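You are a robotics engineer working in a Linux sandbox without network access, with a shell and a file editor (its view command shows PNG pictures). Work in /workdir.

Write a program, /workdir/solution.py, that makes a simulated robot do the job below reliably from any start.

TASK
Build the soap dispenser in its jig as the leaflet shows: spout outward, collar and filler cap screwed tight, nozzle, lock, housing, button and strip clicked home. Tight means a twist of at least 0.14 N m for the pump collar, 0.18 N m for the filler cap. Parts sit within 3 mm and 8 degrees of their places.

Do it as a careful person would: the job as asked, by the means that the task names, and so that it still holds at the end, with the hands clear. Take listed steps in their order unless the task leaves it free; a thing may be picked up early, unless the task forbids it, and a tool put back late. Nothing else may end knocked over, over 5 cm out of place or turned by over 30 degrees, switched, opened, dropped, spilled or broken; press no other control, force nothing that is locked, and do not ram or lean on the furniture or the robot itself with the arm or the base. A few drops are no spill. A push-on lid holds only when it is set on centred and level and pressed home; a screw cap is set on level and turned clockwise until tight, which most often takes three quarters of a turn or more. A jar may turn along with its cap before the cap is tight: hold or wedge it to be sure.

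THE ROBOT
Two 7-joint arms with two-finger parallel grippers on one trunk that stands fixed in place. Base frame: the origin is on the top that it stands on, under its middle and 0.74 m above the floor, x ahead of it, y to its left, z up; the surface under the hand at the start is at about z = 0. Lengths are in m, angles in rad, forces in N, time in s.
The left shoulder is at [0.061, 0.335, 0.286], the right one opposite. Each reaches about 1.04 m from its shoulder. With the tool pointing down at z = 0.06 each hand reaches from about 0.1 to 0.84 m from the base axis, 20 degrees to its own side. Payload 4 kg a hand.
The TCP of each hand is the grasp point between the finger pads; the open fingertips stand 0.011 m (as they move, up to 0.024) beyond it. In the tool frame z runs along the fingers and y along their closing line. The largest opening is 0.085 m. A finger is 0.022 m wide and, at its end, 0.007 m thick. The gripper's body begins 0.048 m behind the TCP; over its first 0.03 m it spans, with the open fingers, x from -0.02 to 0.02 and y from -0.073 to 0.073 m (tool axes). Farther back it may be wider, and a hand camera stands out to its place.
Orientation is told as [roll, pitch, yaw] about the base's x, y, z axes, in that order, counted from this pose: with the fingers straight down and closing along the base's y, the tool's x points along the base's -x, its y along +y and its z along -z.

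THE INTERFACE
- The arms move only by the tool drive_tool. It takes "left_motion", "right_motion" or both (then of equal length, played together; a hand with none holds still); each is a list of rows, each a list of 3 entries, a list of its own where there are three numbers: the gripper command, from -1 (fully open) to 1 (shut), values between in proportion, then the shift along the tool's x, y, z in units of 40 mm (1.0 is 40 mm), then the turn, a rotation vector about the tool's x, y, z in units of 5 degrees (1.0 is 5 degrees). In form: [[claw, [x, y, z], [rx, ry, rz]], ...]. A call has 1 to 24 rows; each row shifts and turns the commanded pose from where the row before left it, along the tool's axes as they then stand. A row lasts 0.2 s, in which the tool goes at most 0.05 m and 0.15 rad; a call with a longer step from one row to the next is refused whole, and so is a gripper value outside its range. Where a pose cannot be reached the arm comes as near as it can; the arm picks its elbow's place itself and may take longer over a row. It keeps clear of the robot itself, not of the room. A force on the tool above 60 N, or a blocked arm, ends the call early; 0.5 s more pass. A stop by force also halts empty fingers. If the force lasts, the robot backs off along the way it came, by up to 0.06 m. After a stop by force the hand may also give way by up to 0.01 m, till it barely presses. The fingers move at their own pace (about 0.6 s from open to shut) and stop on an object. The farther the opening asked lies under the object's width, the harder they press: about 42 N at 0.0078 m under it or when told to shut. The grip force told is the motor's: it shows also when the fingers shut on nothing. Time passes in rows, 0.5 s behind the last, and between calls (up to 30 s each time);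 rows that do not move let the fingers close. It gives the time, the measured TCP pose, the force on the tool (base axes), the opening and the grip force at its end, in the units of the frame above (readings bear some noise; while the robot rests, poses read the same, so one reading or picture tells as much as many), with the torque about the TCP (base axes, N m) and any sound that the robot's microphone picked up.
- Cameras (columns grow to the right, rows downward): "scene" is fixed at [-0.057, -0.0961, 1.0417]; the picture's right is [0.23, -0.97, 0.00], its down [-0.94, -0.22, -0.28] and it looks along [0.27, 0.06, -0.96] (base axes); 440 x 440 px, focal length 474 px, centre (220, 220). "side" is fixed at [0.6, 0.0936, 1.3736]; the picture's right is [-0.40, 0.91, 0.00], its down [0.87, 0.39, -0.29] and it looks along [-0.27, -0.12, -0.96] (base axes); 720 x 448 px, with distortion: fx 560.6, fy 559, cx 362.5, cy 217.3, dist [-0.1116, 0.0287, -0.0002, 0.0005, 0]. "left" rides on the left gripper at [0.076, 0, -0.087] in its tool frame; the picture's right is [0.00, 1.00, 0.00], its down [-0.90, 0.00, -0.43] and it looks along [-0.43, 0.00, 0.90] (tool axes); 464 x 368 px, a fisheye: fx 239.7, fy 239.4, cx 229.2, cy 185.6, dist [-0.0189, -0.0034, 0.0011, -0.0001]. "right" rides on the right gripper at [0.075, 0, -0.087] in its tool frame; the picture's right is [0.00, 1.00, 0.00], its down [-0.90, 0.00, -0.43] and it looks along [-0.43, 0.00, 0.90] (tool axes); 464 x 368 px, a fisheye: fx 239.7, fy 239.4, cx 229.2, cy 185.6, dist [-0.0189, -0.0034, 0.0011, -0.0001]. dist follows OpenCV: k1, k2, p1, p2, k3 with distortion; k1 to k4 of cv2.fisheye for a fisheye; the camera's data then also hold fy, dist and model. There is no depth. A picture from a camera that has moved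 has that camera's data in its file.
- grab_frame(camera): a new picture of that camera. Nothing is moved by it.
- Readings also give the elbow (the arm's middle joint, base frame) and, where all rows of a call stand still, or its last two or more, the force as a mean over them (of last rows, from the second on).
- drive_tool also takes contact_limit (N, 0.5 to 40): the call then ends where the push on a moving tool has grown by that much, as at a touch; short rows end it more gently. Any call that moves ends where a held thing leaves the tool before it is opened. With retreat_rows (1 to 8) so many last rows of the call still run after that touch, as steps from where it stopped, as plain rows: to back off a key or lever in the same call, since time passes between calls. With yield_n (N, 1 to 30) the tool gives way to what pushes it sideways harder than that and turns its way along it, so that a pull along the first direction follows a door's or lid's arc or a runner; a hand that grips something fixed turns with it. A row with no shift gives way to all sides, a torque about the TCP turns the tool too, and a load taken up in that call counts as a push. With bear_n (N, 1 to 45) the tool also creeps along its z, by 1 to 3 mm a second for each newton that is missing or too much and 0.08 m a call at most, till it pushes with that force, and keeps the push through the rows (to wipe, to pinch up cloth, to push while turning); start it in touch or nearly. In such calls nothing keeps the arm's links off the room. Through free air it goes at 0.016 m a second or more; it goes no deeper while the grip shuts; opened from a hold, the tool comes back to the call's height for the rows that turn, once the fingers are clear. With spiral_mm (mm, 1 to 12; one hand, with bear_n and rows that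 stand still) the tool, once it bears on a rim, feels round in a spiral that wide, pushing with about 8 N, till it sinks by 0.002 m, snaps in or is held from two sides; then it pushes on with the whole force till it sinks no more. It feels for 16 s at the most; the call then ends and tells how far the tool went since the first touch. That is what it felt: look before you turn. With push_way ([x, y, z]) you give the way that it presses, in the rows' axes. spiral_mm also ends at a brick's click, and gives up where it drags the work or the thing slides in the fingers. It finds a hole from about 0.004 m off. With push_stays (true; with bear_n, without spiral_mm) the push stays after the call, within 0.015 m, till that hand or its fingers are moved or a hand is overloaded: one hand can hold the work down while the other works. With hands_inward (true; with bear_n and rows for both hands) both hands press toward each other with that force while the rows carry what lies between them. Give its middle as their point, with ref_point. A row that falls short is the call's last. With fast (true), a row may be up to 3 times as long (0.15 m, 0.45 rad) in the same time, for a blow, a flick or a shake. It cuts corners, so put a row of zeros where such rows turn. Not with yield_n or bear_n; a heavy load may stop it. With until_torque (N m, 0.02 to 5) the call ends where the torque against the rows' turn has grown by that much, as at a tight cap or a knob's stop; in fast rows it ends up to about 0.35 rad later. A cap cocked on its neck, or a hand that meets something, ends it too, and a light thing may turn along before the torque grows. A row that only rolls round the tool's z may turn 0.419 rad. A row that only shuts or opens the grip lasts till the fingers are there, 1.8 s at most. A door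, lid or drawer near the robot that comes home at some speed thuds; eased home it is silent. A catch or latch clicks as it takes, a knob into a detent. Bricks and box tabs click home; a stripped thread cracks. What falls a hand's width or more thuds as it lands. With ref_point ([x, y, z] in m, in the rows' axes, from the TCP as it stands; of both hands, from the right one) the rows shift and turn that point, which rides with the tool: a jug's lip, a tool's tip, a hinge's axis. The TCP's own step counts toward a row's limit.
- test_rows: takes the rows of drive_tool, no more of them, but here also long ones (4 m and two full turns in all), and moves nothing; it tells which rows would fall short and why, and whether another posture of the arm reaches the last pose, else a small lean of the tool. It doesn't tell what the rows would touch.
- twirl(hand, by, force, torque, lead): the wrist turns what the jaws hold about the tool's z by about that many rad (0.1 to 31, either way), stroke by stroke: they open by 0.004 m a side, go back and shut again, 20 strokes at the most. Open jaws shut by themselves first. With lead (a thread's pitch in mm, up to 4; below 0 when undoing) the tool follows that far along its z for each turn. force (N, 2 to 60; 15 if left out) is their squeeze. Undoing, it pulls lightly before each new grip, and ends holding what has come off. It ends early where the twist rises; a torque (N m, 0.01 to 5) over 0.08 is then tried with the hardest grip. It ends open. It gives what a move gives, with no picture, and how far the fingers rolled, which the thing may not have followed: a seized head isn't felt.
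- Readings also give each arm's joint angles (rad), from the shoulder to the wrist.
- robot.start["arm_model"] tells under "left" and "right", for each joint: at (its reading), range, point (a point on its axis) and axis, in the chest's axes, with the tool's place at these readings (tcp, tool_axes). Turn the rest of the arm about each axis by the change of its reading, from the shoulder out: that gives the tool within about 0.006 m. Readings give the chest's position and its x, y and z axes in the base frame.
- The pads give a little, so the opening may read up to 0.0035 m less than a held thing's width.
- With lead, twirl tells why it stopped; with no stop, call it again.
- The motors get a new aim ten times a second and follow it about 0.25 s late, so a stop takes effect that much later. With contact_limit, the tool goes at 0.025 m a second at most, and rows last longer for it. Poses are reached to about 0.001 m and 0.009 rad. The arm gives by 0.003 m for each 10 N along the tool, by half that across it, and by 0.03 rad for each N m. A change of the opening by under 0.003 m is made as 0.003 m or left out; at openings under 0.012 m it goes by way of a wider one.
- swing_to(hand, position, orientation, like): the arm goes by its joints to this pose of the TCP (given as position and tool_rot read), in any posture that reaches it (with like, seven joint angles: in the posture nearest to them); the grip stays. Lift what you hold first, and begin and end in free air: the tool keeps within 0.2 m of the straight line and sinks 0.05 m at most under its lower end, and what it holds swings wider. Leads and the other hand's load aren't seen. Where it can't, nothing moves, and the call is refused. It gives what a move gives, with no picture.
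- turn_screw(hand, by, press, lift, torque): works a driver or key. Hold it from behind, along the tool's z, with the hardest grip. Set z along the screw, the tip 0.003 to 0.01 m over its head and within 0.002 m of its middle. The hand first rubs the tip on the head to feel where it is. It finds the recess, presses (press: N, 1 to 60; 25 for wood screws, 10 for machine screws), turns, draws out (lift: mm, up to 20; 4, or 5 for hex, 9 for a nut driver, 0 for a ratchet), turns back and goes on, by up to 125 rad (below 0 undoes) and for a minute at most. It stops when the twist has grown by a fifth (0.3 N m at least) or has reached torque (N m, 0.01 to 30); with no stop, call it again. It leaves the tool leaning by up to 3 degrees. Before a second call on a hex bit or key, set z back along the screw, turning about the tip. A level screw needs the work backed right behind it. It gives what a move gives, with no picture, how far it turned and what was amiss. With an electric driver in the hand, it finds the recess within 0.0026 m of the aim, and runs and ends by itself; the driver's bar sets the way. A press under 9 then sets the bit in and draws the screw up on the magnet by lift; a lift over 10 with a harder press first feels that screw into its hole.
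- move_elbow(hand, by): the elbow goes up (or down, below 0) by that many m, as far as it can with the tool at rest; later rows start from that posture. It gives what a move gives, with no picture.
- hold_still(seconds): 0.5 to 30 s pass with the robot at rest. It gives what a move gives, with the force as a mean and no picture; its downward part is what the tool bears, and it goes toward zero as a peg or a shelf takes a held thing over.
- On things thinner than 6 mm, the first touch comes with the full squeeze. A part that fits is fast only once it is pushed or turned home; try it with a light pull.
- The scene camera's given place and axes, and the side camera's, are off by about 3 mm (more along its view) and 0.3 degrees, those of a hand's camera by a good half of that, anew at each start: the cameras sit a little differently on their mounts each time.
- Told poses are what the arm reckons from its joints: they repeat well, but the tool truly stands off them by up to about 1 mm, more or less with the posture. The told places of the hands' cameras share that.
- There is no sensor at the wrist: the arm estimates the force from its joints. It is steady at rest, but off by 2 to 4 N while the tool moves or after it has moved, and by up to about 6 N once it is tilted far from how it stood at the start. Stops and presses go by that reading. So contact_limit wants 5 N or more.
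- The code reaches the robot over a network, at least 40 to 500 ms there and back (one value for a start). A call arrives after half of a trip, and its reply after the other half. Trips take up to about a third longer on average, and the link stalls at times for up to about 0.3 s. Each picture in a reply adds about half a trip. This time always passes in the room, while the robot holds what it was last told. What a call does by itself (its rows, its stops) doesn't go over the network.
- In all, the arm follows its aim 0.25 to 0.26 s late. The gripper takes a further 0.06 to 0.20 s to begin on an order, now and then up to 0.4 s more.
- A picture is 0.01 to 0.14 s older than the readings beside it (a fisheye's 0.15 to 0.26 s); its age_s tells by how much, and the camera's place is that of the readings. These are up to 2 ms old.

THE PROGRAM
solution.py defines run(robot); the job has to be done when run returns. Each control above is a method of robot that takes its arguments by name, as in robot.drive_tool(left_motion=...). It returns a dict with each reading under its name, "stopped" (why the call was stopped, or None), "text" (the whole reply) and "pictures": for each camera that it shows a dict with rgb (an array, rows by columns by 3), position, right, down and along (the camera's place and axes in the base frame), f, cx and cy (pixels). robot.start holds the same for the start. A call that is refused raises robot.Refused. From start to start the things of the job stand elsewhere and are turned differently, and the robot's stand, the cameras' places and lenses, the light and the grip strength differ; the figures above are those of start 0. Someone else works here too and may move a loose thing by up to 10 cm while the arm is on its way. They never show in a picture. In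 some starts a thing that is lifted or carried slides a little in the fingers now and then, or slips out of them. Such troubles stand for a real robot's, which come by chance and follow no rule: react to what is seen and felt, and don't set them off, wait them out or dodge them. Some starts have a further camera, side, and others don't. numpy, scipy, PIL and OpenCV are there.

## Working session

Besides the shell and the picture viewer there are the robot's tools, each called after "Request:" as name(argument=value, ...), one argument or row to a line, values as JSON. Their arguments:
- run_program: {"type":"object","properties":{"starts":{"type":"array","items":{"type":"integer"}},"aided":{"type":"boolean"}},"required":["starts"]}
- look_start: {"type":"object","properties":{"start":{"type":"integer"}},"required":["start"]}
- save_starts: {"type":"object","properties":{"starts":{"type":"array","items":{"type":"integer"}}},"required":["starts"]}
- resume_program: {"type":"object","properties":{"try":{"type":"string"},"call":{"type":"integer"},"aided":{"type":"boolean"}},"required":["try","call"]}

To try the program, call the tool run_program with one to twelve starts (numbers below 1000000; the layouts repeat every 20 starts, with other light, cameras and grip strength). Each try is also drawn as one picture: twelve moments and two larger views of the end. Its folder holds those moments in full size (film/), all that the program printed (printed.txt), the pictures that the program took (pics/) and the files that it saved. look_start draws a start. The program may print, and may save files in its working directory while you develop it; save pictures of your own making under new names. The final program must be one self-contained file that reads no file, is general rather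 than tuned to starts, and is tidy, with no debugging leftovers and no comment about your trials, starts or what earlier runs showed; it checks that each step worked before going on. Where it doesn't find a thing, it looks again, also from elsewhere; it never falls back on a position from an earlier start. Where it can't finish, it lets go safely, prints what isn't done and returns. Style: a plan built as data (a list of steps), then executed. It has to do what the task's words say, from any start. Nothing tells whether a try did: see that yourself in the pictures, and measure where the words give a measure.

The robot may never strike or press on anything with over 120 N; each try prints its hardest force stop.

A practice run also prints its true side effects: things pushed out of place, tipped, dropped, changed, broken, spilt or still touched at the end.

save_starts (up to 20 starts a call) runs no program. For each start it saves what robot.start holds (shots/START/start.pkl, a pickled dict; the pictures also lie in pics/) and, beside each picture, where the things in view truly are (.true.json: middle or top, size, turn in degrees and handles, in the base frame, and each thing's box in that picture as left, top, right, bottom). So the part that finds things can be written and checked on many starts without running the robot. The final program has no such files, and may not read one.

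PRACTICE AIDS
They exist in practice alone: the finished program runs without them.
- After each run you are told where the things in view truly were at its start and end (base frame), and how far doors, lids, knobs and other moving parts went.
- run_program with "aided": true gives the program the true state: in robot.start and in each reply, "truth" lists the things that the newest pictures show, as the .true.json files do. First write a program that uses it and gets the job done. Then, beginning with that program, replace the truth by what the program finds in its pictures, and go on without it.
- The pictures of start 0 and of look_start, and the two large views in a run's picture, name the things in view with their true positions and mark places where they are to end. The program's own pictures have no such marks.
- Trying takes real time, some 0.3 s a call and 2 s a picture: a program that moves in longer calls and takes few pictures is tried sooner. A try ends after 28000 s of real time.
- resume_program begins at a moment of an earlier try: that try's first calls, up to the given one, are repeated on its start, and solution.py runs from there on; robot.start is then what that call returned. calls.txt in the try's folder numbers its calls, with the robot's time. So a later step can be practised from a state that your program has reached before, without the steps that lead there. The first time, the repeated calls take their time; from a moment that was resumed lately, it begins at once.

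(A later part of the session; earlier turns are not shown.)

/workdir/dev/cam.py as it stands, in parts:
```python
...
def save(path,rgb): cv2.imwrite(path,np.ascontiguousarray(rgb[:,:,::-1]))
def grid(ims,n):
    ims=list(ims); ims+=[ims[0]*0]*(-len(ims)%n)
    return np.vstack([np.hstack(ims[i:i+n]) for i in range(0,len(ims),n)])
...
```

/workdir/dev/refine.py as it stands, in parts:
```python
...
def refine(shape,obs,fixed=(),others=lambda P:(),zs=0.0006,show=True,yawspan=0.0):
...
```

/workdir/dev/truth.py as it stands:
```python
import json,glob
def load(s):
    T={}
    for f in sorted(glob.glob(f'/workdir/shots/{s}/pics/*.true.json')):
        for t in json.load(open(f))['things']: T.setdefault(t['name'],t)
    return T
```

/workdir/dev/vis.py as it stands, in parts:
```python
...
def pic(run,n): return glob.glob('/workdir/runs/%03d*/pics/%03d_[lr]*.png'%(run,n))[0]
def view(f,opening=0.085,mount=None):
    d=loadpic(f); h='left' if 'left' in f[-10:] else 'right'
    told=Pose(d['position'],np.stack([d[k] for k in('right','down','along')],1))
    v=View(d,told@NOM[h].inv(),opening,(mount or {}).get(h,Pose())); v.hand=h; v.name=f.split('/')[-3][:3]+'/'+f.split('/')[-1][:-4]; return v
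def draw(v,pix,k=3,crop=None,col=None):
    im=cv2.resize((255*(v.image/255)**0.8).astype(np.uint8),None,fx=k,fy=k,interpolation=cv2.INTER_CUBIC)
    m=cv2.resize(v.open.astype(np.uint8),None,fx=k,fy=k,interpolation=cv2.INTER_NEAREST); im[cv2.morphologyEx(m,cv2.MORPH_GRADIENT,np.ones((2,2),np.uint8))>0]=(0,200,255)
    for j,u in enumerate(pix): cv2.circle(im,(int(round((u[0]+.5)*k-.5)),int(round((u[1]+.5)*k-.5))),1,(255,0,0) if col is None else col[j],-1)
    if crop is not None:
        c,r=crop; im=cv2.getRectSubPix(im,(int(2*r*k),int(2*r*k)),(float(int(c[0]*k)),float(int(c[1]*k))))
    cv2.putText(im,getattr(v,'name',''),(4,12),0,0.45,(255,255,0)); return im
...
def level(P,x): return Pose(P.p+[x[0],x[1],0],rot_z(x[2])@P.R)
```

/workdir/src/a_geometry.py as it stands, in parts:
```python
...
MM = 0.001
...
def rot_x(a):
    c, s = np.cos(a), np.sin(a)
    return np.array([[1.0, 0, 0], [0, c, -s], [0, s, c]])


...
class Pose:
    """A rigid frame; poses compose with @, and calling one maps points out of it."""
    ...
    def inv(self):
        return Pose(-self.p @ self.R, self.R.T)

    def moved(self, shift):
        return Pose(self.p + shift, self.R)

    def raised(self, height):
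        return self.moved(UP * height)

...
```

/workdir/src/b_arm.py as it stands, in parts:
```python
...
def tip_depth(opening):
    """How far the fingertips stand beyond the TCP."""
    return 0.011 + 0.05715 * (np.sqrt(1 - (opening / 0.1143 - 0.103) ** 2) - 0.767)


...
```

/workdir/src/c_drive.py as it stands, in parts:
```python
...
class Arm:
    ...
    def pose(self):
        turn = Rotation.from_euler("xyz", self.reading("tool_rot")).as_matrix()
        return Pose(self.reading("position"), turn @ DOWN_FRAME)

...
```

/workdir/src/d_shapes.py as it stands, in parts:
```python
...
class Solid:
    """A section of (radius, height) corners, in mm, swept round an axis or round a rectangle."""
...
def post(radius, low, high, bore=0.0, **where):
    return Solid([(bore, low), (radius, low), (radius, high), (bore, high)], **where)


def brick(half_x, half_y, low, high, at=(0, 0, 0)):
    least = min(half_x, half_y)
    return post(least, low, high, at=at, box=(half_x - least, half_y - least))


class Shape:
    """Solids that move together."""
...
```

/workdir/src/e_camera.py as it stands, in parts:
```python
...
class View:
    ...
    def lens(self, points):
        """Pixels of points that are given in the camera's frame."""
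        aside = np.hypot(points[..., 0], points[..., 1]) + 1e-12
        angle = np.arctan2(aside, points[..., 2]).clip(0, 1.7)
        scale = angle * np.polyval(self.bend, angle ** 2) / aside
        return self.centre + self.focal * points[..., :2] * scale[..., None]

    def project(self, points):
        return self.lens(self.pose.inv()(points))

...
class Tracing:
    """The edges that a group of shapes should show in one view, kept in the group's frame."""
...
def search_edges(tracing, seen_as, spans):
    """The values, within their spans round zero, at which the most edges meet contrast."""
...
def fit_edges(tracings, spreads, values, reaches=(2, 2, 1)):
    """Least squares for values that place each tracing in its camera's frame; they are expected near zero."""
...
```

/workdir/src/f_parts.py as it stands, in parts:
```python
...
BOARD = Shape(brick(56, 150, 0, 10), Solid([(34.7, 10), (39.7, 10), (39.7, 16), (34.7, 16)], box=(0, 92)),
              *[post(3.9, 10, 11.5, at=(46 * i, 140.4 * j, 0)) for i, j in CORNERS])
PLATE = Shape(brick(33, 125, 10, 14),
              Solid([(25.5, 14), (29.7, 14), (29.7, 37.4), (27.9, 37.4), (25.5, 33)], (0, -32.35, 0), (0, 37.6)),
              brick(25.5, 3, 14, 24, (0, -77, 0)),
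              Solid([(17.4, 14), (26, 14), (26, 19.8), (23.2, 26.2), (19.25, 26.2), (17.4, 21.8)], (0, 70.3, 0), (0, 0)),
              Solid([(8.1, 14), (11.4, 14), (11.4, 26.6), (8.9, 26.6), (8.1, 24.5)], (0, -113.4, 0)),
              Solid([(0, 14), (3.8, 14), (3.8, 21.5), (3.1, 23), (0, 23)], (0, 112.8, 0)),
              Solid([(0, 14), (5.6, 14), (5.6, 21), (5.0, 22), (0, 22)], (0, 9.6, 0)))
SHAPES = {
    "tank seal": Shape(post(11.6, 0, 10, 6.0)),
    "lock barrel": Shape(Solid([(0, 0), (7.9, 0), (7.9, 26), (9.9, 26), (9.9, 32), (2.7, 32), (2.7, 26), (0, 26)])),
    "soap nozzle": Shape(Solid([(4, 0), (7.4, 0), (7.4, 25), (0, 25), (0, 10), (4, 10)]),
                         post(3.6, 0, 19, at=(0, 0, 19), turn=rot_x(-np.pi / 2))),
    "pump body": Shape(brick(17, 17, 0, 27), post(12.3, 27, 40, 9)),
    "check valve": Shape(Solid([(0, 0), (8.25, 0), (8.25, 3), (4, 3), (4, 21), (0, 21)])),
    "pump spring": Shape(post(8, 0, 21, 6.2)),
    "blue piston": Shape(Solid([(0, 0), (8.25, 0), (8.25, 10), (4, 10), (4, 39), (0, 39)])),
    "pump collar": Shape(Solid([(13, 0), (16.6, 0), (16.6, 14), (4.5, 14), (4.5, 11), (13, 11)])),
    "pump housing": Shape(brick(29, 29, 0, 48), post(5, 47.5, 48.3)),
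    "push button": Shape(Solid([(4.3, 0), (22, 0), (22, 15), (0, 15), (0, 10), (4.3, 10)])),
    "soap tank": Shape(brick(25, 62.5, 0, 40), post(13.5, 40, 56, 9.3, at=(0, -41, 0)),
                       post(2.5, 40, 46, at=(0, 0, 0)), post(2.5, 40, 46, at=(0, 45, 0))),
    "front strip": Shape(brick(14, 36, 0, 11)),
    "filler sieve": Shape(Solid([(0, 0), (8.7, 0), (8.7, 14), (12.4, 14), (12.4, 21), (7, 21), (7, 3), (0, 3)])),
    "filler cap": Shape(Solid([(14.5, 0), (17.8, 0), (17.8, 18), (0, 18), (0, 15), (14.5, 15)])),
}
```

```bash
cd /workdir
python3 - <<'E'
s=open('src/f_parts.py').read()
a=s.index('SHAPES = {')
s=s[:a]+'''SHAPES = {
    "tank seal": Shape(post(11.8, 0, 10, 6.2)),
    "lock barrel": Shape(Solid([(0, 0), (7.9, 0), (7.9, 26), (9.9, 26), (9.9, 32), (2.7, 32), (2.7, 26), (0, 26)])),
    "soap nozzle": Shape(Solid([(4, 0), (7.4, 0), (7.4, 25), (0, 25), (0, 10), (4, 10)]),
                         post(3.6, 0, 19, at=(0, 0, 19), turn=rot_x(-np.pi / 2))),
    "pump body": Shape(brick(17.1, 17.1, 0, 27), post(12.4, 27, 39.5, 8.8)),
    "check valve": Shape(Solid([(0, 0), (8.4, 0), (8.4, 3), (4.1, 3), (4.1, 19.5), (0, 19.5)])),
    "pump spring": Shape(post(8, 0, 21, 6.2)),
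    "blue piston": Shape(Solid([(0, 0), (8.4, 0), (8.4, 9.5), (4, 9.5), (4, 38), (0, 38)])),
    "pump collar": Shape(Solid([(13, 0), (16.9, 0), (16.9, 14), (4.5, 14), (4.5, 12), (13, 12)])),
    "pump housing": Shape(brick(29, 29, 0, 48), post(5.8, 47.8, 48.1)),
    "push button": Shape(Solid([(4.3, 0), (22, 0), (22, 13.5), (20.6, 15), (0, 15), (0, 10), (4.3, 10)])),
    "soap tank": Shape(brick(25.1, 62.7, 0, 39.5), post(13.5, 39.5, 55.5, 9.3, at=(0, -41.5, 0)),
                       post(2.6, 39.5, 44.5, at=(0, 0, 0)), post(2.6, 39.5, 44.5, at=(0, 45.3, 0))),
    "front strip": Shape(brick(14, 36, 0, 11)),
    "filler sieve": Shape(Solid([(0, 0), (8.7, 0), (8.7, 14), (12.5, 14), (12.5, 21), (7.7, 21), (7, 3), (0, 3)])),
    "filler cap": Shape(Solid([(14.5, 0), (18.1, 0), (18.1, 18), (0, 18), (0, 15), (14.5, 15)])),
}
'''
open('src/f_parts.py','w').write(s)
E
for r in 015 016; do ls runs/$r*/pics/*.png | sed 's/.*\///; s/.png//' | tr '\n' ' '; echo; done
cat > /tmp/t.py <<'E'
exec(open('/workdir/dev/refine.py').read())
J=Pose([0.366,0.03,0]); out=[]
SEAT={'tank seal':(0,9.6,14),'lock barrel':(0,-113.4,14),'soap nozzle':(0,112.8,14),'pump body':(0,70.3,14),'check valve':(0,70.3,19),'pump spring':(0,70.3,22),'blue piston':(0,70.3,43),'pump collar':(0,70.3,43),'pump housing':(0,70.3,14),'push button':(0,70.3,72.5),'soap tank':(0,-32.4,24),'front strip':(0,-9.8,64),'filler sieve':(0,-73.9,66.3),'filler cap':(0,-73.9,72.5)}
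def pics(run): return sorted(glob.glob('/workdir/runs/%03d*/pics/*_[lr]*.png'%run))
p15,p16=pics(15),pics(16)
C=[('tank seal',.0229,6,[pic(10,15),pic(10,17)]),('lock barrel',.0197,23,[pic(10,57),pic(10,60)]),('soap nozzle',.0148,12,[pic(14,134),pic(14,136)]),('pump body',.0339,16,[pic(14,162),pic(14,164),pic(14,175)]),('check valve',.0081,15,[pic(14,193),pic(14,195)]),('pump spring',.0159,15,[pic(14,221),pic(14,223)]),('blue piston',.0081,26,[pic(14,247),pic(14,249)]),('pump collar',.0328,3,[pic(14,276),pic(14,278)]),('pump housing',.058,33,p15[3:5]),('push button',.0435,3,p15[8:10]),('soap tank',.0499,24,p15[13:15]),('front strip',.0281,3,p16[1:3]),('filler sieve',.0244,16,p16[6:8]),('filler cap',.0357,6,p16[11:13])]
done=[(PLATE,Pose())]
for n,w,z,fs in C:
    for k,f in enumerate(fs):
        v=view(f,w,M); S=SHAPES[n]; H=Pose(v.tool([0,0,tip_depth(w)+z*MM]),np.eye(3))
        t0=time.time(); t=Tracing(v,H,[(S,Pose())],(),2); g=lambda x: v.pose.inv()@H.moved(v.tool.R@x[:3])
        x=search_edges(t,g,np.array([.004,.001,0])); r=fit_edges([(t,g)],[.004,.001,.0002],x); r2=fit_edges([(t,g)],[.004,.001,.004],r.values)
        H2=H.moved(v.tool.R@r2.values)
        t2=Tracing(v,J,done,[(S,H),(BOARD,J)]); g2=lambda x: v.pose.inv()@level(J,x).raised(x[3])
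        x=search_edges(t2,g2,np.array([.003,.003,0,0])); r3=fit_edges([(t2,g2)],[.003,.003,.01,.002],x)
        print('%-13s'%n,v.name,r.values*1e3,'%.2f'%r.support,r2.values*1e3,r2.spread[[0,2]]*1e3,'%.2f'%r2.support,r2.count,'| plate',r3.values*1e3,'%.2f'%r3.support,r3.count,'%.2fs'%(time.time()-t0))
        if k==0 or n=='pump body': px=np.vstack([v.project(H2(t.points)),v.lens(g2(r3.values)(t2.points))]); out.append(draw(v,px,2,((229,190),100),[(255,0,0)]*len(t.points)+[(255,255,0)]*len(t2.points)))
    done.append((S,Pose(np.array(SEAT[n])*MM)))
save('pics/t.png',grid(out,4))
E
time python3 /tmp/t.py
```

```text
307_right 310_right 317_left 323_left 325_left 345_left 349_left 355_right 362_right 364_right 374_right 378_right 382_right 389_right 391_right 403_right 407_right 412_left 414_left 416_left 418_left 421_left 423_left 427_right 430_right 432_right 434_right 436_right 439_right 
445_right 451_right 453_right 465_right 469_right 474_left 480_left 482_left 494_left 498_left 502_left 508_left 510_left 519_left 522_left 524_left 535_left 539_left 
tank seal     010/015_right [-1.11  0.25  0.07] 0.66 [-1.44  0.25  0.58] [0.31 0.47] 0.67 107 | plate [ 1.08 -0.81 -1.81 -0.42] 0.66 942 0.04s
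tank seal     010/017_right [-1.12  0.3   0.07] 0.63 [-1.58  0.3   0.75] [0.33 0.49] 0.64 107 | plate [ 1.5   0.39 -2.21  0.86] 0.68 957 0.04s
lock barrel   010/057_left [ 0.24 -0.29  0.11] 0.51 [-1.2  -0.42  2.35] [0.37 0.57] 0.55 113 | plate [ 0.12 -0.25 -2.18  0.02] 0.65 213 0.02s
lock barrel   010/060_left [ 0.2  -0.25  0.03] 0.58 [-0.48 -0.29  1.37] [0.36 0.57] 0.60 113 | plate [-0.24 -1.4  -0.41  0.64] 0.60 124 0.02s
soap nozzle   014/134_left [-0.17 -0.38  0.11] 0.56 [-2.9  -0.45  3.66] [0.46 0.67] 0.71 59 | plate [ 1.08 -0.96  0.56  0.52] 0.64 1082 0.04s
soap nozzle   014/136_left [-0.16 -0.47  0.1 ] 0.53 [-2.9  -0.48  3.75] [0.48 0.71] 0.67 59 | plate [ 0.67 -1.11  0.56  0.12] 0.62 1147 0.05s
pump body     014/162_left [-0.55 -0.3  -0.11] 0.64 [-0.47 -0.3  -0.21] [0.12 0.18] 0.64 298 | plate [ 0.32 -0.05  0.32  0.25] 0.64 907 0.05s
pump body     014/164_left [-0.57 -0.31 -0.11] 0.61 [-0.41 -0.31 -0.35] [0.13 0.18] 0.61 299 | plate [ 0.41 -0.26  0.03  0.19] 0.60 984 0.05s
pump body     014/175_left [ 1.19 -0.33  0.38] 0.62 [ 0.78 -0.33  1.01] [0.13 0.18] 0.63 299 | plate [ 0.33  0.18 -0.28 -0.05] 0.59 1054 0.05s
check valve   014/193_right [-1.04  0.5   0.02] 0.49 [-1.9   0.38  1.42] [0.68 1.14] 0.49 41 | plate [ 1.21  0.02  1.55 -0.08] 0.63 738 0.03s
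check valve   014/195_right [3.53 0.24 0.01] 0.33 [1.07 0.1  4.63] [0.97 1.86] 0.35 39 | plate [ 1.61  0.35  3.42 -0.53] 0.64 687 0.03s
pump spring   014/221_left [-0.81  0.26 -0.06] 0.67 [ 0.11  0.4  -1.39] [0.44 0.67] 0.70 70 | plate [ 0.75  0.09 -0.98 -0.11] 0.63 1570 0.06s
pump spring   014/223_left [ 0.02 -0.79  0.01] 0.52 [-0.61 -0.68  0.87] [0.59 0.9 ] 0.54 70 | plate [ 0.42  0.32 -1.32  0.25] 0.64 1639 0.06s
blue piston   014/247_left [-0.37 -0.06  0.03] 0.63 [-1.99 -0.11  3.35] [0.47 0.86] 0.66 59 | plate [ 0.61 -0.07 -0.63  1.  ] 0.63 1520 0.06s
blue piston   014/249_left [ 0.08 -0.23  0.04] 0.63 [-1.03 -0.28  2.23] [0.45 0.81] 0.64 59 | plate [ 0.57 -0.01 -1.95  0.16] 0.62 1605 0.06s
pump collar   014/276_right [-1.55  0.42 -0.33] 0.79 [-1.11  0.41 -0.97] [0.17 0.24] 0.81 139 | plate [ 1.17  0.44 -2.21 -0.33] 0.64 769 0.04s
pump collar   014/278_right [-1.65  0.4  -0.25] 0.79 [-1.27  0.37 -0.81] [0.17 0.24] 0.81 139 | plate [ 1.02  0.27 -1.58 -0.94] 0.65 723 0.04s
pump housing  015/323_left [-0.14 -0.34 -0.08] 0.69 [-0.28 -0.35 -0.11] [0.06 0.09] 0.66 294 | plate [ 0.14  0.07 -3.89 -0.23] 0.65 721 0.05s
pump housing  015/325_left [-0.1  -0.33 -0.08] 0.62 [-0.09 -0.33 -0.11] [0.06 0.1 ] 0.62 294 | plate [-0.34 -0.2  -4.29 -0.51] 0.61 693 0.05s
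push button   015/362_right [-1.62  0.33 -0.01] 0.56 [-1.6   0.34 -0.04] [0.13 0.17] 0.56 227 | plate [ 0.74 -1.22 -4.2  -0.13] 0.70 574 0.05s
push button   015/364_right [-1.82  0.2   0.1 ] 0.44 [-1.93  0.18  0.24] [0.15 0.2 ] 0.44 227 | plate [ 0.45 -0.7  -3.57 -0.45] 0.69 561 0.04s
soap tank     015/389_right [-2.21  0.22  0.3 ] 0.58 [-2.23  0.23  0.38] [0.04 0.07] 0.58 475 | plate [ 1.6   0.88 -3.22  0.91] 0.59 395 0.07s
soap tank     015/391_right [-2.19  0.21  0.28] 0.58 [-2.21  0.23  0.37] [0.04 0.07] 0.58 475 | plate [ 1.73  0.57 -0.12  0.86] 0.54 395 0.07s
front strip   016/451_right [-2.98  0.23  0.3 ] 0.72 [-3.17  0.21  0.7 ] [0.1  0.18] 0.73 160 | plate [ 1.9   0.69 -2.95  0.89] 0.65 620 0.05s
front strip   016/453_right [-3.01  0.22  0.31] 0.65 [-3.25  0.17  0.73] [0.1  0.18] 0.65 160 | plate [ 1.61  0.47 -2.51  0.39] 0.59 668 0.06s
filler sieve  016/480_left [ 0.05 -0.38  0.02] 0.45 [-0.24 -0.39  0.52] [0.36 0.6 ] 0.46 131 | plate [ 1.04 -0.31  0.11 -0.1 ] 0.60 518 0.04s
filler sieve  016/482_left [ 0.1  -0.36  0.05] 0.47 [-0.25 -0.35  0.67] [0.32 0.53] 0.47 133 | plate [ 0.36 -0.57 -2.99 -0.49] 0.56 470 0.04s
filler cap    016/508_left [-0.25 -0.4   0.06] 0.67 [-0.36 -0.38  0.22] [0.18 0.27] 0.67 104 | plate [ 0.12  0.51 -1.52 -0.85] 0.60 617 0.05s
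filler cap    016/510_left [-0.76 -0.28  0.12] 0.57 [-1.17 -0.21  0.69] [0.2 0.3] 0.57 104 | plate [ 0.63  0.13 -2.15 -0.52] 0.66 509 0.05s
real	0m3.369s
user	0m2.461s
sys	0m0.288s
```

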